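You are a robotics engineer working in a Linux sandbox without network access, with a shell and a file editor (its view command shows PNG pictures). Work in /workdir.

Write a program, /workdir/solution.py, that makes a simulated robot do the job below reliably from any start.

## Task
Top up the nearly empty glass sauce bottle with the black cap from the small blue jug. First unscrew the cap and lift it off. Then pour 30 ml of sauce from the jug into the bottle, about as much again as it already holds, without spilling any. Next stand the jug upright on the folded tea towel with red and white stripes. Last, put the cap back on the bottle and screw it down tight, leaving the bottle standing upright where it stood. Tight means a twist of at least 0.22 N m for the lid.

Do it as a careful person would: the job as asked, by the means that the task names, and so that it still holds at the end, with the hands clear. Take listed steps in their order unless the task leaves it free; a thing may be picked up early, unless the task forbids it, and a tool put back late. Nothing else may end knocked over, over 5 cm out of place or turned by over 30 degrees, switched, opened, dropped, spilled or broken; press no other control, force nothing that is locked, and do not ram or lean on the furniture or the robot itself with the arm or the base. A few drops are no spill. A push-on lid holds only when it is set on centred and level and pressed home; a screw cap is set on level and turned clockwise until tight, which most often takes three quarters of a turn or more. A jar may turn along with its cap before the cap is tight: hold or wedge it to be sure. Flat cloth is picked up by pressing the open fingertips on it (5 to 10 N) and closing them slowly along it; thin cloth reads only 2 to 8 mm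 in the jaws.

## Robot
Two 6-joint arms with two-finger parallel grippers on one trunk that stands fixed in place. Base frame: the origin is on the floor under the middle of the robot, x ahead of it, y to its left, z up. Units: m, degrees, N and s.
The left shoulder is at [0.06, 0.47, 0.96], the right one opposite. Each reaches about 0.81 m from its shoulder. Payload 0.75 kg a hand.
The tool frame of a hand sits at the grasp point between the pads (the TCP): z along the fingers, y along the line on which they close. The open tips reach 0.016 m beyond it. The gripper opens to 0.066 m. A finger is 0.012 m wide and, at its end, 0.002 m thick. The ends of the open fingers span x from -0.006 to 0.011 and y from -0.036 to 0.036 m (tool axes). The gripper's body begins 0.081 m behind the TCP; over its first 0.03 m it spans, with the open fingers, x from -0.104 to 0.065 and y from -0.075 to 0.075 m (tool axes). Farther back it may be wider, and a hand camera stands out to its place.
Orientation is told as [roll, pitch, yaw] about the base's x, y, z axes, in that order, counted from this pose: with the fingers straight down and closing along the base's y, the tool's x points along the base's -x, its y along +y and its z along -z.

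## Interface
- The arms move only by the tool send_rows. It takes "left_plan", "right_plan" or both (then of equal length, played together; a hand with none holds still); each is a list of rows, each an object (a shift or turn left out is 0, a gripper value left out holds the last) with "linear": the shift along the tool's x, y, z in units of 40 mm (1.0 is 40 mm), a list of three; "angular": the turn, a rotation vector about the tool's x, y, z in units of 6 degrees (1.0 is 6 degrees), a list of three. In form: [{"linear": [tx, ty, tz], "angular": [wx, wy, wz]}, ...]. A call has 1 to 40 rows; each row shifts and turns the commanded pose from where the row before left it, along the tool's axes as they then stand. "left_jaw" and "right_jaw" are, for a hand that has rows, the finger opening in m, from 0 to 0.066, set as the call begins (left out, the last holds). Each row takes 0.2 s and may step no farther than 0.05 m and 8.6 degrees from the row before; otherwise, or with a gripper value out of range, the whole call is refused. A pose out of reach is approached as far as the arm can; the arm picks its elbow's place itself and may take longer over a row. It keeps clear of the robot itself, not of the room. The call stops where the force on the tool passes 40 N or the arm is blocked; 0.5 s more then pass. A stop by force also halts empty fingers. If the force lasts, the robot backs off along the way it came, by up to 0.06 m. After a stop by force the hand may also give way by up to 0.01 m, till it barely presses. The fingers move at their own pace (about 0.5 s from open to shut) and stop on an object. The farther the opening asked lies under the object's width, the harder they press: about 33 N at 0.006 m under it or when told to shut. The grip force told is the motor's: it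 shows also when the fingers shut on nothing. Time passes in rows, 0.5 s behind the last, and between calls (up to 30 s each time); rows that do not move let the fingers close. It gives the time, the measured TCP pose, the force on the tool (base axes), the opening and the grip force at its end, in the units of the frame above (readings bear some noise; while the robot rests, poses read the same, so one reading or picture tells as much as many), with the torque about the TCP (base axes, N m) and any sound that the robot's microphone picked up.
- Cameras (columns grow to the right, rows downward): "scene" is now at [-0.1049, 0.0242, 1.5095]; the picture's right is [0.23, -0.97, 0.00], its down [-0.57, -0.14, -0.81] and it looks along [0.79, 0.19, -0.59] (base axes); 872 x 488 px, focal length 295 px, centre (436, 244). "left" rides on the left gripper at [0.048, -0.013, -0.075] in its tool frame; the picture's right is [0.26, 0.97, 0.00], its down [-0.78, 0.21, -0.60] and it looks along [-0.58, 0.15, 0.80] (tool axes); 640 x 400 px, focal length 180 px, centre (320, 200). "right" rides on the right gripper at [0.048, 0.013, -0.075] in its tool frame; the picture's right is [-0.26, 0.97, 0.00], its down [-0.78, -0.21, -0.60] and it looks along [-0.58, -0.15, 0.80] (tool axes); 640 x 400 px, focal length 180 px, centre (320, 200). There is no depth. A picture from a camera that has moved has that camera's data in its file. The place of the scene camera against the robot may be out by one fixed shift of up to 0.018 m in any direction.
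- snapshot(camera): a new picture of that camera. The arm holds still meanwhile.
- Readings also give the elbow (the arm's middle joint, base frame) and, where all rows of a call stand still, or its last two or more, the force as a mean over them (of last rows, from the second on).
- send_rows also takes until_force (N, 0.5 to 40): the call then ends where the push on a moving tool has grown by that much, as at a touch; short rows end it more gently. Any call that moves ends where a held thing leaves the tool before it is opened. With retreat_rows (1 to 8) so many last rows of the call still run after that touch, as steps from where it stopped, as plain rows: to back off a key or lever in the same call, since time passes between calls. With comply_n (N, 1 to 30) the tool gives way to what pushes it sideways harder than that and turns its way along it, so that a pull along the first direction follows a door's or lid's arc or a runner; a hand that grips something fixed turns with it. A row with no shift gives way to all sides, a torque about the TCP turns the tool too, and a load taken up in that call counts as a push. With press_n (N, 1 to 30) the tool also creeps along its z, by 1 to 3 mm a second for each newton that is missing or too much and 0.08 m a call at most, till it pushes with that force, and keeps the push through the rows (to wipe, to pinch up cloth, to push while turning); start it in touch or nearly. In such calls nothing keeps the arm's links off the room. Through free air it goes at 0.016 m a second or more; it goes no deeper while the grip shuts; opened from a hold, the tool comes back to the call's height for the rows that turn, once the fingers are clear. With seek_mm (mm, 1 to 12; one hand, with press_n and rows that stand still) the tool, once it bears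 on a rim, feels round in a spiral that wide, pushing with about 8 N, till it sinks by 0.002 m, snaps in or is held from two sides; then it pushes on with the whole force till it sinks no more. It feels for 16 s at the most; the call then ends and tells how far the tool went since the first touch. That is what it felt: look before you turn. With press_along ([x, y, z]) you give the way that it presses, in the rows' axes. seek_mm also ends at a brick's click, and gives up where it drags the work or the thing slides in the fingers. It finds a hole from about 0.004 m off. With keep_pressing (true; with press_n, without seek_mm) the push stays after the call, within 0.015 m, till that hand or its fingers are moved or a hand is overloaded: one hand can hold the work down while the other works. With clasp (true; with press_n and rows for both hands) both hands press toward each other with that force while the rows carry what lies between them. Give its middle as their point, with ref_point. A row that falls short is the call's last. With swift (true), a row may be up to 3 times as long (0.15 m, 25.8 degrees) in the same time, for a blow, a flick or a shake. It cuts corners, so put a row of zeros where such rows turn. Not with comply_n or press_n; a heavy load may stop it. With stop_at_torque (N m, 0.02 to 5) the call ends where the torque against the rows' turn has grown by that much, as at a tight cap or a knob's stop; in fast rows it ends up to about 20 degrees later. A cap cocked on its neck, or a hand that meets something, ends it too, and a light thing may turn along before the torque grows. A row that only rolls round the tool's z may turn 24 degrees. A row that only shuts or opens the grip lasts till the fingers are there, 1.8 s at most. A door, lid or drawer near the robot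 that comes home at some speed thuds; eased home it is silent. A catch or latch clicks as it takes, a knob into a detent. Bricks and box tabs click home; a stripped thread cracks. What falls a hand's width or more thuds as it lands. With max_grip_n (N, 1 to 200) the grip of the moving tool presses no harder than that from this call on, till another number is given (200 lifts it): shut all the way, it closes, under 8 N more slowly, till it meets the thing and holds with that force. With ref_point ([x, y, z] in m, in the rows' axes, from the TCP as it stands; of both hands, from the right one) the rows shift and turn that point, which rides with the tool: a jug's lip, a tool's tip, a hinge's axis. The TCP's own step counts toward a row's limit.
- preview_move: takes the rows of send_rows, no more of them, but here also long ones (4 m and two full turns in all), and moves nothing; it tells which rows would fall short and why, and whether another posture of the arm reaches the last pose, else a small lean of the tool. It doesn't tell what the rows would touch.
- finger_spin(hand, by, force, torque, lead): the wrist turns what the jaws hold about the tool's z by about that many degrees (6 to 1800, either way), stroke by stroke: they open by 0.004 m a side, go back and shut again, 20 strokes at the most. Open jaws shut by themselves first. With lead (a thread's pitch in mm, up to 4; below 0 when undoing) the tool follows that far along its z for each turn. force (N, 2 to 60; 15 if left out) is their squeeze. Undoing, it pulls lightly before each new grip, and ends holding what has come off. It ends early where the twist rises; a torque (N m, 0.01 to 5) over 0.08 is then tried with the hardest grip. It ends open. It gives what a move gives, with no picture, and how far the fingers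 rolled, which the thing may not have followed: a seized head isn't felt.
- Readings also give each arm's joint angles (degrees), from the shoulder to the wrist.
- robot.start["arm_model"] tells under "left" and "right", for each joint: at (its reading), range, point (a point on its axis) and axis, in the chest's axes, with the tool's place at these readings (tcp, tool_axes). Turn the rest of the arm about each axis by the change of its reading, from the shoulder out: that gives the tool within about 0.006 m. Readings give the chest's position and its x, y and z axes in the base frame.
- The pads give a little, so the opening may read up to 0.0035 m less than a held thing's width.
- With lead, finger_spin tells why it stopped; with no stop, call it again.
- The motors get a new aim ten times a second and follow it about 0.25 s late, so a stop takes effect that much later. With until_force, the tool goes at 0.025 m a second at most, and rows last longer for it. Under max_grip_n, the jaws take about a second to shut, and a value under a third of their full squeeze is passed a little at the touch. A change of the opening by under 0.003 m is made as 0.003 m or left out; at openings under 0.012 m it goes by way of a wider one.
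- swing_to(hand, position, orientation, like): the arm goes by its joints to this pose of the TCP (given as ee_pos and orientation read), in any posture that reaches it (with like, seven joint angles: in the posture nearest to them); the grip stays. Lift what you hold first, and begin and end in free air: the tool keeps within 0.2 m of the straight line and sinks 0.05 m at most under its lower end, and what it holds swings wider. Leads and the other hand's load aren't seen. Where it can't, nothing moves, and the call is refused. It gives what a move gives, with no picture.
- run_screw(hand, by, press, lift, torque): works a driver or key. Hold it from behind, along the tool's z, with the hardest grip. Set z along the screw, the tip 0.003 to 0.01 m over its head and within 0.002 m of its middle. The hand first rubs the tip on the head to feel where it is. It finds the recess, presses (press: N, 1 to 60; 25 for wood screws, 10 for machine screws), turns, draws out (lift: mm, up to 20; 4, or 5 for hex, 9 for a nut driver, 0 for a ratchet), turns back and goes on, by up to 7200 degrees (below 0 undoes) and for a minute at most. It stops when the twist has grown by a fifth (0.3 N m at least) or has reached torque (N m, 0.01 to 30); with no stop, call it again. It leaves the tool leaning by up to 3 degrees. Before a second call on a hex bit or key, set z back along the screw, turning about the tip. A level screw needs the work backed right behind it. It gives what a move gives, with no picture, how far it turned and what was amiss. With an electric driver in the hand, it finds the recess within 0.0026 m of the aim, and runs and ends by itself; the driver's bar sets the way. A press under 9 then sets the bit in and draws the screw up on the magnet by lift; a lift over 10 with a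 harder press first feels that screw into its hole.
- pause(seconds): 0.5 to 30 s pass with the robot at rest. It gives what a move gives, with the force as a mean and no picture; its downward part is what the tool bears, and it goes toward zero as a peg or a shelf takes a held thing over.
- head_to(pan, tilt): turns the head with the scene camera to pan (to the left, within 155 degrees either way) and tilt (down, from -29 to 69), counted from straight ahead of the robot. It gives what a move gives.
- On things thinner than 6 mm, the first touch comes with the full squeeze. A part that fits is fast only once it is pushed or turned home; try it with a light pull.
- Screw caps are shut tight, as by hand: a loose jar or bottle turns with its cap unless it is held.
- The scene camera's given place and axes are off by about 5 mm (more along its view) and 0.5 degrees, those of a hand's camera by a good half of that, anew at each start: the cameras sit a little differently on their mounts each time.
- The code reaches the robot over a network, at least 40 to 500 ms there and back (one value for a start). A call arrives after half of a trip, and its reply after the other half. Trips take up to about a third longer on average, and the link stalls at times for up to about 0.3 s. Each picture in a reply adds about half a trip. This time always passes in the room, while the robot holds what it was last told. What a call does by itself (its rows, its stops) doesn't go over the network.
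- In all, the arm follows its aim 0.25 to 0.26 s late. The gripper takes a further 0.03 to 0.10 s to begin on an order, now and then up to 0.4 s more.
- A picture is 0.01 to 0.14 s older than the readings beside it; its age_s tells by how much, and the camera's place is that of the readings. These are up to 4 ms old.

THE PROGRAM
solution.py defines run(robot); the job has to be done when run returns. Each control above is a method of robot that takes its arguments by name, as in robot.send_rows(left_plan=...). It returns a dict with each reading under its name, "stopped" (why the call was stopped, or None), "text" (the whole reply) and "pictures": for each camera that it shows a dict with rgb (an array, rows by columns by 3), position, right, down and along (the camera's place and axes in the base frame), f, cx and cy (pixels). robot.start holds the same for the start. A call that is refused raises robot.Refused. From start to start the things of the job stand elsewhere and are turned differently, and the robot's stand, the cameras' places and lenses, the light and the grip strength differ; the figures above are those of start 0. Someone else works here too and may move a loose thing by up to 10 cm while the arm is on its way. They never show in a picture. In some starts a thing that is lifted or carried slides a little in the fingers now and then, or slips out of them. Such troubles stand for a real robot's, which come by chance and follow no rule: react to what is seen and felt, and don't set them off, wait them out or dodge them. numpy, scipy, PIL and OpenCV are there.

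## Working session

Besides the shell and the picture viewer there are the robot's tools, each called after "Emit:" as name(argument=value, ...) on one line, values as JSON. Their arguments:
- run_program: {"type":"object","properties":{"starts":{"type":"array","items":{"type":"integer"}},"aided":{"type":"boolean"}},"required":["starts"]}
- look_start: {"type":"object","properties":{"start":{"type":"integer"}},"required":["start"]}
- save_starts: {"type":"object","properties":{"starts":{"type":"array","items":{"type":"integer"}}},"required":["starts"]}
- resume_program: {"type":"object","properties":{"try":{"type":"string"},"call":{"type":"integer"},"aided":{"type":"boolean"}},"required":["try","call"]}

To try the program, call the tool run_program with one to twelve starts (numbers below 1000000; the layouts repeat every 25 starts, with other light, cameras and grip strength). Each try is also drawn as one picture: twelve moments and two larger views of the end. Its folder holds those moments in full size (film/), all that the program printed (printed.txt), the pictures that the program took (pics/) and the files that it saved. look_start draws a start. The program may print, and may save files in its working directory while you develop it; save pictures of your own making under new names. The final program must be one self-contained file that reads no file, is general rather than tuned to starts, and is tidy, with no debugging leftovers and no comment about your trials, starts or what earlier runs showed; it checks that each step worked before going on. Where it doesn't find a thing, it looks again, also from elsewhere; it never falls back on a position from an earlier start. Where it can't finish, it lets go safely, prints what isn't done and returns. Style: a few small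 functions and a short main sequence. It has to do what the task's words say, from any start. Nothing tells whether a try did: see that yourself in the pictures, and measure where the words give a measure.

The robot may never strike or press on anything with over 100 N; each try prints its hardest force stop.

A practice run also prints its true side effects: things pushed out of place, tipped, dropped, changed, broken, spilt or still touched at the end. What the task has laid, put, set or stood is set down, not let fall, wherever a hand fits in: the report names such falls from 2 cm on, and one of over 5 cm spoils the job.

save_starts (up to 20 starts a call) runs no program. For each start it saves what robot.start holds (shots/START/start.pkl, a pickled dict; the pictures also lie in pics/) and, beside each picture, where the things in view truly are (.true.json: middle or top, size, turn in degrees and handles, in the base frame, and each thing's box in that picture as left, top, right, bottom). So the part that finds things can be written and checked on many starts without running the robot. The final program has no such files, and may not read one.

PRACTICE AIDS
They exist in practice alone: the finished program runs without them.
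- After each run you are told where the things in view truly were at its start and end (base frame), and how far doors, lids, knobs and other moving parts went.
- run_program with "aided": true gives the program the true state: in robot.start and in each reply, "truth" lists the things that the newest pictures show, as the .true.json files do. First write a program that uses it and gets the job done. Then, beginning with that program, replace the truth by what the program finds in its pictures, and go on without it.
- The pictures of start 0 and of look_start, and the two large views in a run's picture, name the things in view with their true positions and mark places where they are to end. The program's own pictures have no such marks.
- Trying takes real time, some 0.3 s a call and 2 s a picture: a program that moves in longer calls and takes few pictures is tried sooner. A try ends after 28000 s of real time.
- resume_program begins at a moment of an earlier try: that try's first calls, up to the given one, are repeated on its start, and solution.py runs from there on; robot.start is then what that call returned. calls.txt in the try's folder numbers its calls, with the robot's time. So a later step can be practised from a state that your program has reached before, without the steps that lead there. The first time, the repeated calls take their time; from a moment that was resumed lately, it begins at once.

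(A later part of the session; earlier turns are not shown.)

Emit:
run_program(starts=[0,1,2,4,6,7,11,13], aided=true)

```text
start 0: the program ran to its end; ended at 438 s after 135 calls; force stops 5, the hardest at 40 N; side effects: bottle was pushed out of place; cream jug is still touched; picture: runs/029_start0/film.png
truly, at the start (base frame, m): hot sauce bottle middle [0.542, 0.097, 0.999], turned 124.0 degrees; cream jug middle [0.482, 0.187, 0.965], turned 180.0 degrees; folded tea towel middle [0.366, -0.09, 0.923], turned 151.0 degrees; lid middle [0.542, 0.097, 1.078], turned 124.0 degrees; empty seltzer can middle [0.368, 0.485, 0.976], turned -90.0 degrees; empty seltzer can middle [0.368, 0.4, 0.976], turned -90.0 degrees; empty seltzer can middle [0.368, 0.57, 0.976], turned -90.0 degrees; date stamp middle [0.378, 0.247, 0.954], turned -90.0 degrees; can crusher ram middle [0.628, 0.45, 1.134], slid to -0.0 (shut 0.0, open 0.126); label card middle [0.538, 0.277, 0.916], turned 0.0 degrees; can crusher lever middle [0.675, 0.406, 1.301], turned to -0.0 degrees (shut 0.0, open 115.0)
truly, at the end (base frame, m): hot sauce bottle middle [0.463, -0.244, 0.999], turned 13.0 degrees; cream jug middle [0.498, 0.112, 0.969], turned 147.0 degrees; folded tea towel middle [0.366, -0.09, 0.923], turned 151.0 degrees; lid middle [0.298, 0.467, 1.146], turned -127.0 degrees; date stamp middle [0.378, 0.247, 0.954], turned -90.0 degrees; label card middle [0.538, 0.277, 0.916], turned 0.0 degrees; empty seltzer can middle [0.368, 0.485, 0.976], turned -90.0 degrees; empty seltzer can middle [0.368, 0.4, 0.976], turned -90.0 degrees; empty seltzer can middle [0.368, 0.57, 0.976], turned -90.0 degrees; returns cupboard drawer middle [0.489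, 0.17, 0.751], slid to 0.0 (shut 0.0, open 0.42); empty carton middle [0.7, 0.05, 1.032], turned -90.0 degrees; empty carton middle [0.7, -0.065, 1.032], turned -90.0 degrees; can crusher ram middle [0.628, 0.45, 1.134], slid to -0.0 (shut 0.0, open 0.126); spare jar middle [0.81, 0.15, 0.976], turned -180.0 degrees; lid middle [0.81, 0.15, 1.034], turned 180.0 degrees; empty carton middle [0.7, -0.18, 1.032], turned -90.0 degrees
truly, parts that move: can crusher ram slides from 0 (shut) to 126 (open) mm: -0 at the start, -0 to -0 on the way, -0 at the end; can crusher lever turns from 0 (shut) to 115 (open) degrees: -0 at the start, -0 to -0 on the way, -0 at the end; returns cupboard drawer slides from 0 (shut) to 420 (open) mm: 0 at the start, 0 to 0 on the way, 0 at the end
nd ['stopped in row 5 (right hand): the force on the tool passed its limit at 40 N (the readings are from after the stop); the commanded pose is now the measured one']
Trying to pour 30 ml into the bottle: the right hand was stopped: stopped in row 5 (right hand): the force on the tool passed its limit at 40 N (the readings are from after the stop); the commanded pose is now the measured one.
==  pour at call 131
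[132] pour/fetch_jug/park/hoist/carry/move/follow/send ['stopped in row 5 (right hand): the force on the tool passed its limit at 40 N (the readings are from after the stop); the commanded pose is now the measured one']
Trying to pour 30 ml into the bottle: the right hand was stopped: stopped in row 5 (right hand): the force on the tool passed its limit at 40 N (the readings are from after the stop); the commanded pose is now the measured one.
==  pour at call 132
[133] pour/fetch_jug/park/hoist/carry/move/follow/send ['stopped in row 4 (right hand): the force on the tool passed its limit at 40 N (the readings are from after the stop); the commanded pose is now the measured one']
Trying to pour 30 ml into the bottle: the right hand was stopped: stopped in row 4 (right hand): the force on the tool passed its limit at 40 N (the readings are from after the stop); the commanded pose is now the measured one.
==  pour at call 133
[134] pour/fetch_jug/park/hoist/carry/move/follow/send ['stopped in row 5 (right hand): the force on the tool passed its limit at 40 N (the readings are from after the stop); the commanded pose is now the measured one']
Trying to pour 30 ml into the bottle: the right hand was stopped: stopped in row 5 (right hand): the force on the tool passed its limit at 40 N (the readings are from after the stop); the commanded pose is now the measured one.
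==  pour at call 134
[135] pour/fetch_jug/park/hoist/carry/move/follow/send ['stopped in row 5 (right hand): the force on the tool passed its limit at 40 N (the readings are from after the stop); the commanded pose is now the measured one']
Trying to pour 30 ml into the bottle: the right hand was stopped: stopped in row 5 (right hand): the force on the tool passed its limit at 40 N (the readings are from after the stop); the commanded pose is now the measured one.
Not done: pour 30 ml into the bottle; stand the jug on the towel; put the cap back on and screw it tight; stand the bottle where it stood
calls 135 clock 437.7 real 2844 {'snapshot': 104.1, 'send_rows': 2379.0} cpu 206 00:03:54

start 1: the program ran to its end; ended at 417 s after 139 calls; force stops 6, the hardest at 40 N; side effects: bottle was pushed out of place; cream jug is still touched; picture: runs/029_start1/film.png
truly, at the start (base frame, m): hot sauce bottle middle [0.551, 0.11, 0.999], turned -127.0 degrees; cream jug middle [0.482, 0.248, 0.965], turned 180.0 degrees; folded tea towel middle [0.448, -0.057, 0.923], turned 110.0 degrees; lid middle [0.551, 0.11, 1.078], turned -127.0 degrees; empty seltzer can middle [0.368, 0.55, 0.976], turned -90.0 degrees; empty seltzer can middle [0.368, 0.635, 0.976], turned -90.0 degrees; date stamp middle [0.378, 0.308, 0.954], turned -90.0 degrees; empty seltzer can middle [0.368, 0.72, 0.976], turned -90.0 degrees; can crusher ram middle [0.628, 0.6, 1.134], slid to -0.0 (shut 0.0, open 0.126); label card middle [0.538, 0.338, 0.916], turned 0.0 degrees; can crusher lever middle [0.675, 0.556, 1.301], turned to -0.0 degrees (shut 0.0, open 115.0)
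truly, at the end (base frame, m): hot sauce bottle middle [0.354, 0.107, 0.999], turned 84.0 degrees; cream jug middle [0.552, 0.099, 0.972], turned 177.0 degrees; folded tea towel middle [0.448, -0.057, 0.923], turned 110.0 degrees; lid middle [0.294, 0.477, 1.154], turned -5.0 degrees; empty carton middle [0.7, 0.085, 1.032], turned -90.0 degrees; empty seltzer can middle [0.368, 0.55, 0.976], turned -90.0 degrees; empty carton middle [0.7, 0.2, 1.032], turned -90.0 degrees; empty carton middle [0.7, -0.03, 1.032], turned -90.0 degrees; date stamp middle [0.378, 0.308, 0.954], turned -90.0 degrees; label card middle [0.538, 0.338, 0.916], turned 0.0 degrees; empty seltzer can middle [0.368, 0.635, 0.976], turned -90.0 degrees; returns cupboard drawer middle [0.489, 0.32, 0.751], slid to 0.0 (shut 0.0, open 0.42); can crusher ram middle [0.628, 0.6, 1.134], slid to -0.0 (shut 0.0, open 0.126); spare jar middle [0.81, 0.3, 0.976], turned -180.0 degrees; lid middle [0.81, 0.3, 1.034], turned 180.0 degrees; can crusher lever middle [0.675, 0.556, 1.301], turned to -0.0 degrees (shut 0.0, open 115.0)
truly, parts that move: can crusher ram slides from 0 (shut) to 126 (open) mm: -0 at the start, -0 to -0 on the way, -0 at the end; can crusher lever turns from 0 (shut) to 115 (open) degrees: -0 at the start, -0 to -0 on the way, -0 at the end; returns cupboard drawer slides from 0 (shut) to 420 (open) mm: 0 at the start, 0 to 0 on the way, 0 at the end
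end ['stopped in row 3 (right hand): the force on the tool passed its limit at 40 N (the readings are from after the stop); the commanded pose is now the measured one']
Trying to pour 30 ml into the bottle: the right hand was stopped: stopped in row 3 (right hand): the force on the tool passed its limit at 40 N (the readings are from after the stop); the commanded pose is now the measured one.
==  pour at call 135
[136] pour/fetch_jug/park/hoist/carry/move/follow/send ['stopped in row 4 (right hand): the force on the tool passed its limit at 40 N (the readings are from after the stop); the commanded pose is now the measured one']
Trying to pour 30 ml into the bottle: the right hand was stopped: stopped in row 4 (right hand): the force on the tool passed its limit at 40 N (the readings are from after the stop); the commanded pose is now the measured one.
==  pour at call 136
[137] pour/fetch_jug/park/hoist/carry/move/follow/send ['stopped in row 4 (right hand): the force on the tool passed its limit at 40 N (the readings are from after the stop); the commanded pose is now the measured one']
Trying to pour 30 ml into the bottle: the right hand was stopped: stopped in row 4 (right hand): the force on the tool passed its limit at 40 N (the readings are from after the stop); the commanded pose is now the measured one.
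==  pour at call 137
[138] pour/fetch_jug/park/hoist/carry/move/follow/send ['stopped in row 5 (right hand): the force on the tool passed its limit at 40 N (the readings are from after the stop); the commanded pose is now the measured one']
Trying to pour 30 ml into the bottle: the right hand was stopped: stopped in row 5 (right hand): the force on the tool passed its limit at 40 N (the readings are from after the stop); the commanded pose is now the measured one.
==  pour at call 138
[139] pour/fetch_jug/park/hoist/carry/move/follow/send ['stopped in row 4 (right hand): the force on the tool passed its limit at 40 N (the readings are from after the stop); the commanded pose is now the measured one']
Trying to pour 30 ml into the bottle: the right hand was stopped: stopped in row 4 (right hand): the force on the tool passed its limit at 40 N (the readings are from after the stop); the commanded pose is now the measured one.
Not done: pour 30 ml into the bottle; stand the jug on the towel; put the cap back on and screw it tight; stand the bottle where it stood
calls 139 clock 416.7 real 2555 {'snapshot': 79.1, 'send_rows': 2251.2} cpu 124 00:03:55

start 2: the program ran to its end; ended at 933 s after 260 calls; force stops 0; side effects: bottle was pushed out of place; cream jug is still touched; picture: runs/029_start2/film.png
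truly, at the start (base frame, m): hot sauce bottle middle [0.401, -0.003, 0.999], turned -9.0 degrees; cream jug middle [0.508, 0.11, 0.965], turned -179.0 degrees; folded tea towel middle [0.545, -0.206, 0.923], turned 176.0 degrees; lid middle [0.401, -0.003, 1.078], turned -9.0 degrees; empty seltzer can middle [0.368, 0.435, 0.976], turned -90.0 degrees; empty seltzer can middle [0.368, 0.52, 0.976], turned -90.0 degrees; empty seltzer can middle [0.368, 0.35, 0.976], turned -90.0 degrees; can crusher ram middle [0.628, 0.4, 1.134], slid to -0.0 (shut 0.0, open 0.126); date stamp middle [0.378, 0.173, 0.954], turned -90.0 degrees; can crusher lever middle [0.675, 0.356, 1.301], turned to -0.0 degrees (shut 0.0, open 115.0); dirty plate middle [0.458, 0.78, 0.927], turned 180.0 degrees; label card middle [0.538, 0.203, 0.916], turned 0.0 degrees
truly, at the end (base frame, m): hot sauce bottle middle [0.365, -0.178, 0.999], turned -25.0 degrees; cream jug middle [0.345, -0.355, 1.189], turned 153.0 degrees; folded tea towel middle [0.545, -0.206, 0.923], turned 176.0 degrees; lid middle [0.297, 0.469, 1.153], turned -148.0 degrees; empty seltzer can middle [0.368, 0.435, 0.976], turned -90.0 degrees; empty seltzer can middle [0.368, 0.52, 0.976], turned -90.0 degrees; empty seltzer can middle [0.368, 0.35, 0.976], turned -90.0 degrees; can crusher ram middle [0.628, 0.4, 1.134], slid to -0.0 (shut 0.0, open 0.126); date stamp middle [0.378, 0.173, 0.954], turned -90.0 degrees; can crusher lever middle [0.675, 0.356, 1.301], turned to -0.0 degrees (shut 0.0, open 115.0); dirty plate middle [0.458, 0.78, 0.927], turned 180.0 degrees; label card middle [0.538, 0.203, 0.916], turned 0.0 degrees; empty carton middle [0.7, -0.23, 1.032], turned -90.0 degrees
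truly, parts that move: can crusher ram slides from 0 (shut) to 126 (open) mm: -0 at the start, -0 to -0 on the way, -0 at the end; can crusher lever turns from 0 (shut) to 115 (open) degrees: -0 at the start, -0 to -0 on the way, -0 at the end; returns cupboard drawer slides from 0 (shut) to 420 (open) mm: 0 at the start, 0 to 0 on the way, 0 at the end
  13.] -52 
plan take the jug's handle [1] [4.  1.6 2.6]
[161] #32 pour/fetch_jug q0.55 [-15  -1 -10] [3 3 0] 
[163] #33 pour/fetch_jug q0.45 [ 7 -5 -4] [-1  1  2] 
[167] #34 pour/fetch_jug q0.34 [-1 -1  2] [ 0  0 -3] 
[170] pour/fetch_jug right grip 0.009 hot s[ 365 -178  999]y-25.0t0 cream[383  22 965]y126.0t0 lid[ 295  468 1155]y-147.0t3
[173] #35 pour/fetch_jug/check q0.37 [-1 -1 -5] [ 5 -1 -2] 
[178] #36 pour/seek scene q0.30 [ 345. -168.] -112 
[181] #37 pour/watch q0.26 [ 1  3 -4] [ 1  1 -9] 
[183] #38 pour/watch q0.25 [ 1 -1  0] [-1  0  0] 
[187] #39 pour/trickle q0.15 [0 0 0] [0 0 0] 
[187] #40 pour/trickle q0.15 [0 0 0] [0 0 0] 
Trying to pour 30 ml into the bottle: the left hand does not see its thing where it should be.
==  pour at call 193
[194] #41 pour/seek scene q0.31 [ 345. -168.] -112 
[197] #42 pour/watch q0.25 [ 1  2 -4] [ 2  2 -9] 
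[197] #43 pour/watch q0.25 [ 1  1 -4] [ 2  2 -9] 
[199] #44 pour/watch q0.25 [1 0 0] [ 0  0 -1] 
[202] #45 pour/trickle q0.15 [0 0 0] [0 0 0] 
[202] #46 pour/trickle q0.15 [0 0 0] [0 0 0] 
Trying to pour 30 ml into the bottle: the left hand does not see its thing where it should be.
==  pour at call 208
[209] #47 pour/seek scene q0.31 [ 345. -168.] -112 
[212] #48 pour/watch q0.25 [ 0  1 -4] [ 2  1 -7] 
[214] #49 pour/watch q0.26 [ 2 -2  0] [0 0 0] 
[217] #50 pour/trickle q0.15 [0 0 0] [0 0 0] 
[217] #51 pour/trickle q0.15 [0 0 0] [0 0 0] 
Trying to pour 30 ml into the bottle: the left hand does not see its thing where it should be.
==  pour at call 224
[225] #52 pour/seek scene q0.30 [ 345. -168.] -111 
[228] #53 pour/watch q0.26 [ 0  4 -4] [ 1  1 -9] 
[230] #54 pour/watch q0.24 [ 1 -1  1] [ 0  0 -1] 
[230] #55 pour/watch q0.25 [ 1 -1  1] [ 0  0 -1] 
[237] #56 pour/trickle q0.15 [0 0 0] [0 0 0] 
[237] #57 pour/trickle q0.15 [0 0 0] [0 0 0] 
Trying to pour 30 ml into the bottle: the left hand does not see its thing where it should be.
==  pour at call 246
[247] #58 pour/seek scene q0.31 [ 345. -168.] -111 
[250] #59 pour/watch q0.27 [ 1  2 -5] [ 1  2 -9] 
[252] #60 pour/watch q0.27 [1 0 1] [ 0  0 -1] 
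[256] #61 pour/trickle q0.15 [0 0 0] [0 0 0] 
[256] #62 pour/trickle q0.15 [0 0 0] [0 0 0] 
Trying to pour 30 ml into the bottle: the left hand does not see its thing where it should be.
Not done: pour 30 ml into the bottle; stand the jug on the towel; put the cap back on and screw it tight; stand the bottle where it stood
calls 260 clock 933.1 real 4618 {'snapshot': 93.0, 'send_rows': 3560.3} cpu 806 00:03:00

start 4: the program ran to its end; ended at 463 s after 150 calls; force stops 0; side effects: bottle was pushed out of place; cream jug is still touched; picture: runs/029_start4/film.png
truly, at the start (base frame, m): hot sauce bottle middle [0.434, 0.073, 0.999], turned -60.0 degrees; cream jug middle [0.534, 0.097, 0.965], turned 86.0 degrees; folded tea towel middle [0.495, -0.242, 0.923], turned -133.0 degrees; lid middle [0.434, 0.073, 1.078], turned -60.0 degrees; empty seltzer can middle [0.368, 0.435, 0.976], turned -90.0 degrees; empty seltzer can middle [0.368, 0.52, 0.976], turned -90.0 degrees; empty seltzer can middle [0.368, 0.35, 0.976], turned -90.0 degrees; date stamp middle [0.378, 0.227, 0.954], turned -90.0 degrees; can crusher ram middle [0.628, 0.4, 1.134], slid to -0.0 (shut 0.0, open 0.126); label card middle [0.538, 0.257, 0.916], turned 0.0 degrees; dirty plate middle [0.458, 0.78, 0.927], turned 180.0 degrees; can crusher lever middle [0.675, 0.356, 1.301], turned to -0.0 degrees (shut 0.0, open 115.0)
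truly, at the end (base frame, m): hot sauce bottle middle [0.347, -0.153, 0.999], turned -150.0 degrees; cream jug middle [0.342, -0.351, 1.189], turned 150.0 degrees; folded tea towel middle [0.495, -0.242, 0.923], turned -133.0 degrees; lid middle [0.298, 0.472, 1.15], turned 131.0 degrees; empty seltzer can middle [0.368, 0.435, 0.976], turned -90.0 degrees; empty seltzer can middle [0.368, 0.52, 0.976], turned -90.0 degrees; empty seltzer can middle [0.368, 0.35, 0.976], turned -90.0 degrees; date stamp middle [0.378, 0.227, 0.954], turned -90.0 degrees; can crusher ram middle [0.628, 0.4, 1.134], slid to -0.0 (shut 0.0, open 0.126); label card middle [0.538, 0.257, 0.916], turned 0.0 degrees; can crusher lever middle [0.675, 0.356, 1.301], turned to -0.0 degrees (shut 0.0, open 115.0); dirty plate middle [0.458, 0.78, 0.927], turned 180.0 degrees
truly, parts that move: can crusher ram slides from 0 (shut) to 126 (open) mm: -0 at the start, -0 to -0 on the way, -0 at the end; can crusher lever turns from 0 (shut) to 115 (open) degrees: -0 at the start, -0 to -0 on the way, -0 at the end; returns cupboard drawer slides from 0 (shut) to 420 (open) mm: 0 at the start, 0 to 0 on the way, 0 at the end
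125.0t2
[46] #12 move_jug/check q0.44 [ 0  2 -2] [1 0 0] 
[51] #13 move_jug/check q0.46 [1 0 0] [0 0 0] 
[66] move_jug/set_down/let_go left grip 0.0659 hot s[ 357 -360 1228]y-125.0t2 cream[351  24 965]y147.0t0 lid[ 357 -362 1308]y-125.0t2
[70] #14 move_jug/seek scene q0.52 [363.  10.] -34 
plan take the jug's handle [1] [2.8 2.1 1.8]
==  unscrew at call 70
[76] #15 unscrew/grip_cap/offer/check q0.28 [ 1 -5 -1] [-1  1  1] 
[77] #16 unscrew/grip_cap q0.28 [-7  6  0] [ 0  2 -5] 
[82] #17 unscrew/grip_cap q0.27 [ 1 -1  2] [ 0  1 -3] 
[87] #18 unscrew/grip_cap q0.28 [2 1 0] [-1  0  3] 
[92] unscrew/grip_cap left grip 0.0284 hot s[ 278   73 1119]y-93.0t30 cream[351  24 965]y147.0t0 lid[ 261  109 1187]y-93.0t30
[93] #19 unscrew/grip_cap/check q0.30 [ 1 -1 -1] [0 0 1] 
rise 0.014203982077986899
==  stand_bottle at call 102
[103] #20 stand_bottle/seek scene q0.52 [364.  10.] -34 
plan take the jug's handle [1] [2.8 2.1 1.8]
[106] #21 stand_bottle/check q0.30 [ 0  0 -6] [-1  2 -1] 
[122] stand_bottle/set_down/let_go right grip 0.0659 hot s[ 347 -153  999]y-150.0t0 cream[351  24 965]y147.0t0 lid[ 298  472 1150]y131.0t4
==  pour at call 125
[126] #22 pour/fetch_jug/seek scene q0.51 [363.  10.] -34 
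plan take the jug's handle [1] [2.8 1.8 1.8]
[129] #23 pour/fetch_jug q0.63 [-2  3 -1] [-1  0  2] 
[131] #24 pour/fetch_jug q0.45 [-1  0 -5] [-1  1  0] 
[133] #25 pour/fetch_jug q0.36 [ 0 -1  0] [0 0 2] 
[136] pour/fetch_jug right grip 0.009 hot s[ 347 -153  999]y-150.0t0 cream[350  25 965]y144.0t0 lid[ 298  472 1150]y131.0t4
[139] #26 pour/fetch_jug/check q0.38 [ 0  0 -3] [1 1 0] 
[144] #27 pour/seek scene q0.25 [ 343. -153.] 67 
[146] #28 pour/seek scene q0.31 [ 342. -154.] 117 
Trying to pour 30 ml into the bottle: no room to pour.
==  pour at call 146
[147] #29 pour/seek scene q0.31 [ 341. -154.] 117 
Trying to pour 30 ml into the bottle: no room to pour.
==  pour at call 147
[148] #30 pour/seek scene q0.31 [ 341. -154.] 117 
Trying to pour 30 ml into the bottle: no room to pour.
==  pour at call 148
[149] #31 pour/seek scene q0.31 [ 341. -154.] 117 
Trying to pour 30 ml into the bottle: no room to pour.
==  pour at call 149
[150] #32 pour/seek scene q0.30 [ 341. -154.] 117 
Trying to pour 30 ml into the bottle: no room to pour.
Not done: pour 30 ml into the bottle; stand the jug on the towel; put the cap back on and screw it tight; stand the bottle where it stood
calls 150 clock 437.8 real 2847 {'snapshot': 129.8, 'send_rows': 2319.2, 'head_to': 16.1} cpu 217 00:02:54

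start 6: the program ran to its end; ended at 1069 s after 291 calls; force stops 0; side effects: bottle was pushed out of place; cream jug is still touched; picture: runs/029_start6/film.png
truly, at the start (base frame, m): hot sauce bottle middle [0.535, 0.164, 0.999], turned -133.0 degrees; cream jug middle [0.388, 0.109, 0.965], turned -27.0 degrees; folded tea towel middle [0.518, -0.088, 0.923], turned -88.0 degrees; lid middle [0.535, 0.164, 1.078], turned -133.0 degrees; empty seltzer can middle [0.368, 0.55, 0.976], turned -90.0 degrees; empty seltzer can middle [0.368, 0.635, 0.976], turned -90.0 degrees; empty seltzer can middle [0.368, 0.72, 0.976], turned -90.0 degrees; date stamp middle [0.378, 0.232, 0.954], turned -90.0 degrees; can crusher ram middle [0.628, 0.6, 1.134], slid to -0.0 (shut 0.0, open 0.126); label card middle [0.538, 0.262, 0.916], turned 0.0 degrees; can crusher lever middle [0.675, 0.556, 1.301], turned to -0.0 degrees (shut 0.0, open 115.0)
truly, at the end (base frame, m): hot sauce bottle middle [0.383, 0.116, 0.999], turned -130.0 degrees; cream jug middle [0.365, -0.383, 1.195], turned -46.0 degrees; folded tea towel middle [0.518, -0.088, 0.923], turned -88.0 degrees; lid middle [0.297, 0.472, 1.148], turned 159.0 degrees; empty seltzer can middle [0.368, 0.55, 0.976], turned -90.0 degrees; empty seltzer can middle [0.368, 0.635, 0.976], turned -90.0 degrees; empty seltzer can middle [0.368, 0.72, 0.976], turned -90.0 degrees; date stamp middle [0.378, 0.232, 0.954], turned -90.0 degrees; can crusher ram middle [0.628, 0.6, 1.134], slid to -0.0 (shut 0.0, open 0.126); label card middle [0.538, 0.262, 0.916], turned 0.0 degrees; can crusher lever middle [0.675, 0.556, 1.301], turned to -0.0 degrees (shut 0.0, open 115.0)
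truly, parts that move: can crusher ram slides from 0 (shut) to 126 (open) mm: -0 at the start, -0 to -0 on the way, -0 at the end; can crusher lever turns from 0 (shut) to 115 (open) degrees: -0 at the start, -0 to -0 on the way, -0 at the end; returns cupboard drawer slides from 0 (shut) to 420 (open) mm: 0 at the start, 0 to 0 on the way, 0 at the end
cene q0.58 [347. -61.] 93 
plan take the jug's handle [-1] [2.4 2.6 1.4]
[176] #37 pour/fetch_jug q0.63 [ -3 -23  18] [ 0 -2 -1] 
[179] #38 pour/fetch_jug q0.52 [-12   5  -3] [-1  0 -1] 
[181] #39 pour/fetch_jug q0.43 [0 0 0] [ 0  0 -3] 
[184] pour/fetch_jug right grip 0.009 hot s[383 116 999]y-130.0t0 cream[353 -87 965]y-91.0t0 lid[ 296  472 1149]y160.0t4
[187] #40 pour/fetch_jug/check q0.32 [ 5 -4 -1] [ 5 -3 -1] 
[192] #41 pour/seek scene q0.37 [377. 118.] 134 
[196] #42 pour/watch q0.27 [-8 -3  7] [ 1 -2  2] 
[199] #43 pour/watch q0.25 [ 1 -3 -4] [0 0 1] 
[205] #44 pour/trickle q0.15 [0 0 0] [0 0 0] 
[205] #45 pour/trickle q0.15 [0 0 0] [0 0 0] 
Trying to pour 30 ml into the bottle: the left hand does not see its thing where it should be.
==  pour at call 212
[213] #46 pour/seek scene q0.36 [377. 118.] 134 
[217] #47 pour/watch q0.26 [-9 -2  6] [ 1 -3  2] 
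[219] #48 pour/watch q0.25 [ 1 -4 -4] [0 0 1] 
[219] #49 pour/watch q0.27 [ 4  0 -3] [-4  3  2] 
[225] #50 pour/trickle q0.15 [0 0 0] [0 0 0] 
[225] #51 pour/trickle q0.15 [0 0 0] [0 0 0] 
Trying to pour 30 ml into the bottle: the left hand does not see its thing where it should be.
==  pour at call 232
[233] #52 pour/seek scene q0.37 [377. 118.] 134 
[237] #53 pour/watch q0.28 [-6  0  8] [-2  0  3] 
[239] #54 pour/watch q0.28 [ 2 -2 -2] [-1  1  2] 
[246] #55 pour/trickle q0.15 [0 0 0] [0 0 0] 
[246] #56 pour/trickle q0.15 [0 0 0] [0 0 0] 
Trying to pour 30 ml into the bottle: the left hand does not see its thing where it should be.
==  pour at call 253
[254] #57 pour/seek scene q0.37 [377. 118.] 134 
[258] #58 pour/watch q0.29 [-9 -3  6] [ 1 -2  2] 
[260] #59 pour/watch q0.25 [ 2 -1 -3] [0 0 1] 
[264] #60 pour/trickle q0.15 [0 0 0] [0 0 0] 
[264] #61 pour/trickle q0.15 [0 0 0] [0 0 0] 
Trying to pour 30 ml into the bottle: the left hand does not see its thing where it should be.
==  pour at call 271
[272] #62 pour/seek scene q0.37 [377. 118.] 134 
[276] #63 pour/watch q0.26 [-9 -3  7] [ 1 -3  3] 
[278] #64 pour/watch q0.24 [ 2 -2 -3] [0 0 1] 
[278] #65 pour/watch q0.28 [ 3 -1 -4] [-3  3  1] 
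[285] #66 pour/trickle q0.15 [0 0 0] [0 0 0] 
[285] #67 pour/trickle q0.15 [0 0 0] [0 0 0] 
Trying to pour 30 ml into the bottle: the left hand does not see its thing where it should be.
Not done: pour 30 ml into the bottle; stand the jug on the towel; put the cap back on and screw it tight; stand the bottle where it stood
calls 291 clock 1069.3 real 5100 {'snapshot': 113.8, 'send_rows': 4365.2} cpu 553 00:02:59

start 7: the program ran to its end; ended at 1017 s after 368 calls; force stops 0; side effects: cream jug tipped; spilled 130 ml or g; spilled 130 ml, and the words allow no drop; something was spilt; picture: runs/029_start7/film.png
truly, at the start (base frame, m): hot sauce bottle middle [0.509, 0.033, 0.999], turned 35.0 degrees; cream jug middle [0.511, 0.155, 0.965], turned -178.0 degrees; folded tea towel middle [0.465, -0.129, 0.923], turned -87.0 degrees; lid middle [0.509, 0.033, 1.078], turned 35.0 degrees; empty seltzer can middle [0.368, 0.5, 0.976], turned -90.0 degrees; empty seltzer can middle [0.368, 0.585, 0.976], turned -90.0 degrees; empty seltzer can middle [0.368, 0.67, 0.976], turned -90.0 degrees; date stamp middle [0.378, 0.232, 0.954], turned -90.0 degrees; can crusher ram middle [0.628, 0.55, 1.134], slid to -0.0 (shut 0.0, open 0.126); label card middle [0.538, 0.262, 0.916], turned 0.0 degrees; can crusher lever middle [0.675, 0.506, 1.301], turned to -0.0 degrees (shut 0.0, open 115.0)
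truly, at the end (base frame, m): hot sauce bottle middle [0.488, 0.023, 0.999], turned 17.0 degrees; cream jug middle [0.499, -0.118, 0.961], turned 174.0 degrees; folded tea towel middle [0.472, -0.13, 0.923], turned -88.0 degrees; lid middle [0.488, 0.023, 1.078], turned -90.0 degrees; empty seltzer can middle [0.368, 0.5, 0.976], turned -90.0 degrees; empty seltzer can middle [0.368, 0.585, 0.976], turned -90.0 degrees; empty seltzer can middle [0.368, 0.67, 0.976], turned -90.0 degrees; date stamp middle [0.378, 0.232, 0.954], turned -90.0 degrees; can crusher ram middle [0.628, 0.55, 1.134], slid to -0.0 (shut 0.0, open 0.126); label card middle [0.538, 0.262, 0.916], turned 0.0 degrees; can crusher lever middle [0.675, 0.506, 1.301], turned to -0.0 degrees (shut 0.0, open 115.0)
truly, parts that move: can crusher ram slides from 0 (shut) to 126 (open) mm: -0 at the start, -0 to -0 on the way, -0 at the end; can crusher lever turns from 0 (shut) to 115 (open) degrees: -0 at the start, -0 to -0 on the way, -0 at the end; returns cupboard drawer slides from 0 (shut) to 420 (open) mm: 0 at the start, 0 to 0 on the way, 0 at the end
]y160.0t36
Trying to put the cap back on and screw it tight: the cap is not tight.
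[304] recover/let_go left grip 0.0477 hot s[ 285   66 1126]y-7.0t36 cream[ 499 -118  961]y174.0t96 lid[ 273  112 1193]y160.0t36
==  screw_on at call 306
[309] #57 screw_on/grip_cap/offer/check q0.25 [ 1 -3  3] [-5  0 -4] 
[310] #58 screw_on/grip_cap q0.29 [-11  -9  18] [-5  1 -6] 
[315] #59 screw_on/grip_cap q0.29 [ 5  0 -4] [2 0 1] 
[319] #60 screw_on/grip_cap q0.27 [1 3 1] [-1  0  1] 
[321] screw_on/grip_cap left grip 0.0282 hot s[ 285   66 1124]y-7.0t36 cream[ 499 -118  961]y174.0t96 lid[ 271  112 1191]y161.0t36
[322] #61 screw_on/grip_cap/check q0.23 [1 1 0] [0 0 1] 
[322] #62 screw_on/grip_cap/check q0.26 [2 0 0] [-1 -1  2] 
[324] screw_on/roll/send ['stopped in row 8 (left hand): the torque grew by the amount asked; the commanded pose is now the measured one']
turned 550.3372266619383 True [-0.1, -0.04, -0.07]
rise 0.00041731060597727243
[327] screw_on/withdraw/let_go left grip 0.0482 hot s[ 282   68 1127]y-9.0t36 cream[ 499 -118  961]y174.0t96 lid[ 269  112 1192]y-126.0t36
==  return_bottle at call 329
[332] #63 return_bottle/check q0.30 [ 0 -3 -1] [-3  0 23] 
[334] #64 return_bottle q0.14 [40 20 -1] [-2  0 -5] 
[334] #65 return_bottle q0.14 [34 25  0] [-3  1 23] 
Trying to stand the bottle where it stood: the left hand does not see its thing where it should be.
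[335] recover/let_go left grip 0.066 hot s[ 300   56 1136]y-11.0t3 cream[ 499 -118  961]y174.0t96 lid[ 302   60 1216]y-117.0t3
==  return_bottle at call 338
[340] #66 return_bottle/check q0.31 [0 0 0] [ 0  0 10] 
[342] #67 return_bottle q0.25 [ 14 -15 -10] [ 0 -1  9] 
[342] #68 return_bottle q0.25 [ 14 -14 -10] [-1 -2 10] 
[345] #69 return_bottle q0.25 [-4  8  8] [0 0 7] 
[345] #70 return_bottle q0.23 [-4  9  8] [-1 -3  7] 
[347] return_bottle left grip 0.024 hot s[ 301   58 1138]y-11.0t2 cream[ 499 -118  961]y174.0t96 lid[ 303   56 1217]y-117.0t2
[348] return_bottle/let_go right grip 0.0658 hot s[ 301   58 1138]y-11.0t2 cream[ 499 -118  961]y174.0t96 lid[ 303   56 1217]y-117.0t2
[353] #71 return_bottle/check q0.22 [-1  3  5] [-1  0  0] 
[353] #72 return_bottle/check q0.20 [ 2 11  6] [11 -2  1] 
[364] return_bottle/set_down/let_go left grip 0.0656 hot s[488  23 999]y17.0t0 cream[ 499 -118  961]y174.0t96 lid[ 488   23 1078]y-90.0t0
[368] #73 return_bottle scene q0.40 [484.  37.] -75 [-20. -10.  -0.]
Done.
calls 368 clock 1016.4 real 6994 {'snapshot': 230.7, 'send_rows': 6160.0, 'pause': 229.0} cpu 261 00:03:56

start 11: the program ran to its end; ended at 823 s after 225 calls; force stops 0; side effects: bottle was pushed out of place; cream jug is still touched; picture: runs/029_start11/film.png
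truly, at the start (base frame, m): hot sauce bottle middle [0.629, 0.234, 0.999], turned -123.0 degrees; cream jug middle [0.438, 0.229, 0.965], turned -109.0 degrees; folded tea towel middle [0.415, -0.01, 0.923], turned 144.0 degrees; lid middle [0.629, 0.234, 1.078], turned -123.0 degrees; empty seltzer can middle [0.368, 0.45, 0.976], turned -90.0 degrees; empty seltzer can middle [0.368, 0.535, 0.976], turned -90.0 degrees; empty seltzer can middle [0.368, 0.62, 0.976], turned -90.0 degrees; date stamp middle [0.378, 0.347, 0.954], turned -90.0 degrees; can crusher ram middle [0.628, 0.5, 1.134], slid to -0.0 (shut 0.0, open 0.126); label card middle [0.538, 0.377, 0.916], turned 0.0 degrees; can crusher lever middle [0.675, 0.456, 1.301], turned to -0.0 degrees (shut 0.0, open 115.0)
truly, at the end (base frame, m): hot sauce bottle middle [0.491, -0.17, 0.999], turned 130.0 degrees; cream jug middle [0.344, -0.356, 1.194], turned 146.0 degrees; folded tea towel middle [0.415, -0.01, 0.923], turned 144.0 degrees; lid middle [0.297, 0.469, 1.152], turned 0.0 degrees; empty seltzer can middle [0.368, 0.45, 0.976], turned -90.0 degrees; empty seltzer can middle [0.368, 0.535, 0.976], turned -90.0 degrees; empty seltzer can middle [0.368, 0.62, 0.976], turned -90.0 degrees; date stamp middle [0.378, 0.347, 0.954], turned -90.0 degrees; can crusher ram middle [0.628, 0.5, 1.134], slid to -0.0 (shut 0.0, open 0.126); label card middle [0.538, 0.377, 0.916], turned 0.0 degrees; can crusher lever middle [0.675, 0.456, 1.301], turned to -0.0 degrees (shut 0.0, open 115.0)
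truly, parts that move: can crusher ram slides from 0 (shut) to 126 (open) mm: -0 at the start, -0 to -0 on the way, -0 at the end; can crusher lever turns from 0 (shut) to 115 (open) degrees: -0 at the start, -0 to -0 on the way, -0 at the end; returns cupboard drawer slides from 0 (shut) to 420 (open) mm: 0 at the start, 0 to 0 on the way, 0 at the end
20 965]y152.0t0 lid[ 299  469 1151]y-7.0t0
==  pour at call 122
[123] #22 pour/fetch_jug/seek scene q0.56 [347. 118.] -28 
plan take the jug's handle [1] [2.7 1.7 1.7]
[126] #23 pour/fetch_jug q0.59 [11  6  1] [-1 -1 -4] 
[131] #24 pour/fetch_jug q0.41 [-9  5  4] [1 1 5] 
[136] #25 pour/fetch_jug q0.30 [-1  0 -1] [0 0 1] 
[139] pour/fetch_jug right grip 0.0092 hot s[ 491 -170  999]y130.0t0 cream[328 122 966]y148.0t1 lid[ 298  469 1151]y-7.0t0
[142] #26 pour/fetch_jug/check q0.38 [ 0 -3 -5] [4 2 1] 
[146] #27 pour/seek scene q0.38 [ 494. -160.] 44 
[149] #28 pour/watch q0.38 [ -3 -10   0] [ 0 -1  0] 
[152] #29 pour/watch q0.40 [-1 -1  0] [0 0 0] 
[155] #30 pour/trickle q0.14 [0 0 1] [0 0 0] 
[155] #31 pour/trickle q0.13 [0 0 0] [0 0 0] 
Trying to pour 30 ml into the bottle: the left hand does not see its thing where it should be.
==  pour at call 160
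[161] #32 pour/seek scene q0.37 [ 494. -160.] 45 
[164] #33 pour/watch q0.34 [ -3 -11   1] [ 0 -1 -1] 
[167] #34 pour/watch q0.37 [-1  0 -1] [0 0 0] 
[171] #35 pour/trickle q0.15 [0 0 0] [0 0 0] 
[171] #36 pour/trickle q0.15 [0 0 0] [0 0 0] 
Trying to pour 30 ml into the bottle: the left hand does not see its thing where it should be.
==  pour at call 177
[178] #37 pour/seek scene q0.37 [ 494. -160.] 44 
[181] #38 pour/watch q0.34 [ -3 -11   0] [ 0 -1 -1] 
[183] #39 pour/watch q0.39 [-1  0  0] [0 0 0] 
[187] #40 pour/trickle q0.15 [0 0 0] [0 0 0] 
[187] #41 pour/trickle q0.15 [0 0 0] [0 0 0] 
Trying to pour 30 ml into the bottle: the left hand does not see its thing where it should be.
==  pour at call 192
[193] #42 pour/seek scene q0.37 [ 494. -160.] 44 
[196] #43 pour/watch q0.34 [ -3 -11   1] [ 0 -1  0] 
[200] #44 pour/watch q0.36 [-1  0 -1] [0 0 0] 
[204] #45 pour/trickle q0.15 [0 0 0] [0 0 0] 
[204] #46 pour/trickle q0.15 [0 0 0] [0 0 0] 
Trying to pour 30 ml into the bottle: the left hand does not see its thing where it should be.
==  pour at call 208
[209] #47 pour/seek scene q0.37 [ 494. -160.] 44 
[212] #48 pour/watch q0.34 [ -4 -11   1] [ 0 -1  0] 
[215] #49 pour/watch q0.37 [ 0 -1  0] [0 0 0] 
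[218] #50 pour/trickle q0.15 [0 0 0] [0 0 0] 
[218] #51 pour/trickle q0.15 [0 0 0] [0 0 0] 
Trying to pour 30 ml into the bottle: the left hand does not see its thing where it should be.
Not done: pour 30 ml into the bottle; stand the jug on the towel; put the cap back on and screw it tight; stand the bottle where it stood
calls 225 clock 822.6 real 4366 {'snapshot': 75.3, 'send_rows': 3371.0} cpu 778 00:02:53

start 13: the program ran to its end; ended at 361 s after 131 calls; force stops 5, the hardest at 40 N; side effects: bottle was pushed out of place; cream jug is still touched; picture: runs/029_start13/film.png
truly, at the start (base frame, m): hot sauce bottle middle [0.565, 0.098, 0.999], turned 76.0 degrees; cream jug middle [0.46, 0.242, 0.965], turned 176.0 degrees; folded tea towel middle [0.503, -0.097, 0.923], turned -44.0 degrees; lid middle [0.565, 0.098, 1.078], turned 76.0 degrees; empty seltzer can middle [0.418, 0.5, 0.976], turned -90.0 degrees; empty seltzer can middle [0.418, 0.585, 0.976], turned -90.0 degrees; date stamp middle [0.428, 0.377, 0.954], turned -90.0 degrees; empty seltzer can middle [0.418, 0.67, 0.976], turned -90.0 degrees; label card middle [0.588, 0.407, 0.916], turned 0.0 degrees; can crusher ram middle [0.678, 0.55, 1.134], slid to -0.0 (shut 0.0, open 0.126); can crusher lever middle [0.725, 0.506, 1.301], turned to -0.0 degrees (shut 0.0, open 115.0)
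truly, at the end (base frame, m): hot sauce bottle middle [0.382, -0.031, 0.999], turned -66.0 degrees; cream jug middle [0.367, 0.123, 0.969], turned 145.0 degrees; folded tea towel middle [0.503, -0.097, 0.923], turned -44.0 degrees; lid middle [0.299, 0.473, 1.148], turned -132.0 degrees; empty seltzer can middle [0.418, 0.5, 0.976], turned -90.0 degrees; empty seltzer can middle [0.418, 0.585, 0.976], turned -90.0 degrees; date stamp middle [0.428, 0.377, 0.954], turned -90.0 degrees; empty seltzer can middle [0.418, 0.67, 0.976], turned -90.0 degrees; returns cupboard drawer middle [0.539, 0.27, 0.751], slid to 0.0 (shut 0.0, open 0.42); label card middle [0.588, 0.407, 0.916], turned 0.0 degrees; can crusher ram middle [0.678, 0.55, 1.134], slid to -0.0 (shut 0.0, open 0.126); empty carton middle [0.75, 0.15, 1.032], turned -90.0 degrees; empty carton middle [0.75, 0.035, 1.032], turned -90.0 degrees; can crusher lever middle [0.725, 0.506, 1.301], turned to -0.0 degrees (shut 0.0, open 115.0)
truly, parts that move: can crusher ram slides from 0 (shut) to 126 (open) mm: -0 at the start, -0 to -0 on the way, -0 at the end; can crusher lever turns from 0 (shut) to 115 (open) degrees: -0 at the start, -0 to -0 on the way, -0 at the end; returns cupboard drawer slides from 0 (shut) to 420 (open) mm: 0 at the start, 0 to 0 on the way, 0 at the end
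end ['stopped in row 5 (right hand): the force on the tool passed its limit at 40 N (the readings are from after the stop); the commanded pose is now the measured one']
Trying to pour 30 ml into the bottle: the right hand was stopped: stopped in row 5 (right hand): the force on the tool passed its limit at 40 N (the readings are from after the stop); the commanded pose is now the measured one.
==  pour at call 127
[128] pour/fetch_jug/park/hoist/carry/move/follow/send ['stopped in row 4 (right hand): the force on the tool passed its limit at 40 N (the readings are from after the stop); the commanded pose is now the measured one']
Trying to pour 30 ml into the bottle: the right hand was stopped: stopped in row 4 (right hand): the force on the tool passed its limit at 40 N (the readings are from after the stop); the commanded pose is now the measured one.
==  pour at call 128
[129] pour/fetch_jug/park/hoist/carry/move/follow/send ['stopped in row 4 (right hand): the force on the tool passed its limit at 40 N (the readings are from after the stop); the commanded pose is now the measured one']
Trying to pour 30 ml into the bottle: the right hand was stopped: stopped in row 4 (right hand): the force on the tool passed its limit at 40 N (the readings are from after the stop); the commanded pose is now the measured one.
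==  pour at call 129
[130] pour/fetch_jug/park/hoist/carry/move/follow/send ['stopped in row 4 (right hand): the force on the tool passed its limit at 40 N (the readings are from after the stop); the commanded pose is now the measured one']
Trying to pour 30 ml into the bottle: the right hand was stopped: stopped in row 4 (right hand): the force on the tool passed its limit at 40 N (the readings are from after the stop); the commanded pose is now the measured one.
==  pour at call 130
[131] pour/fetch_jug/park/hoist/carry/move/follow/send ['stopped in row 5 (right hand): the force on the tool passed its limit at 40 N (the readings are from after the stop); the commanded pose is now the measured one']
Trying to pour 30 ml into the bottle: the right hand was stopped: stopped in row 5 (right hand): the force on the tool passed its limit at 40 N (the readings are from after the stop); the commanded pose is now the measured one.
Not done: pour 30 ml into the bottle; stand the jug on the towel; put the cap back on and screw it tight; stand the bottle where it stood
calls 131 clock 360.7 real 2070 {'snapshot': 51.1, 'send_rows': 1840.7} cpu 103 00:03:51
```

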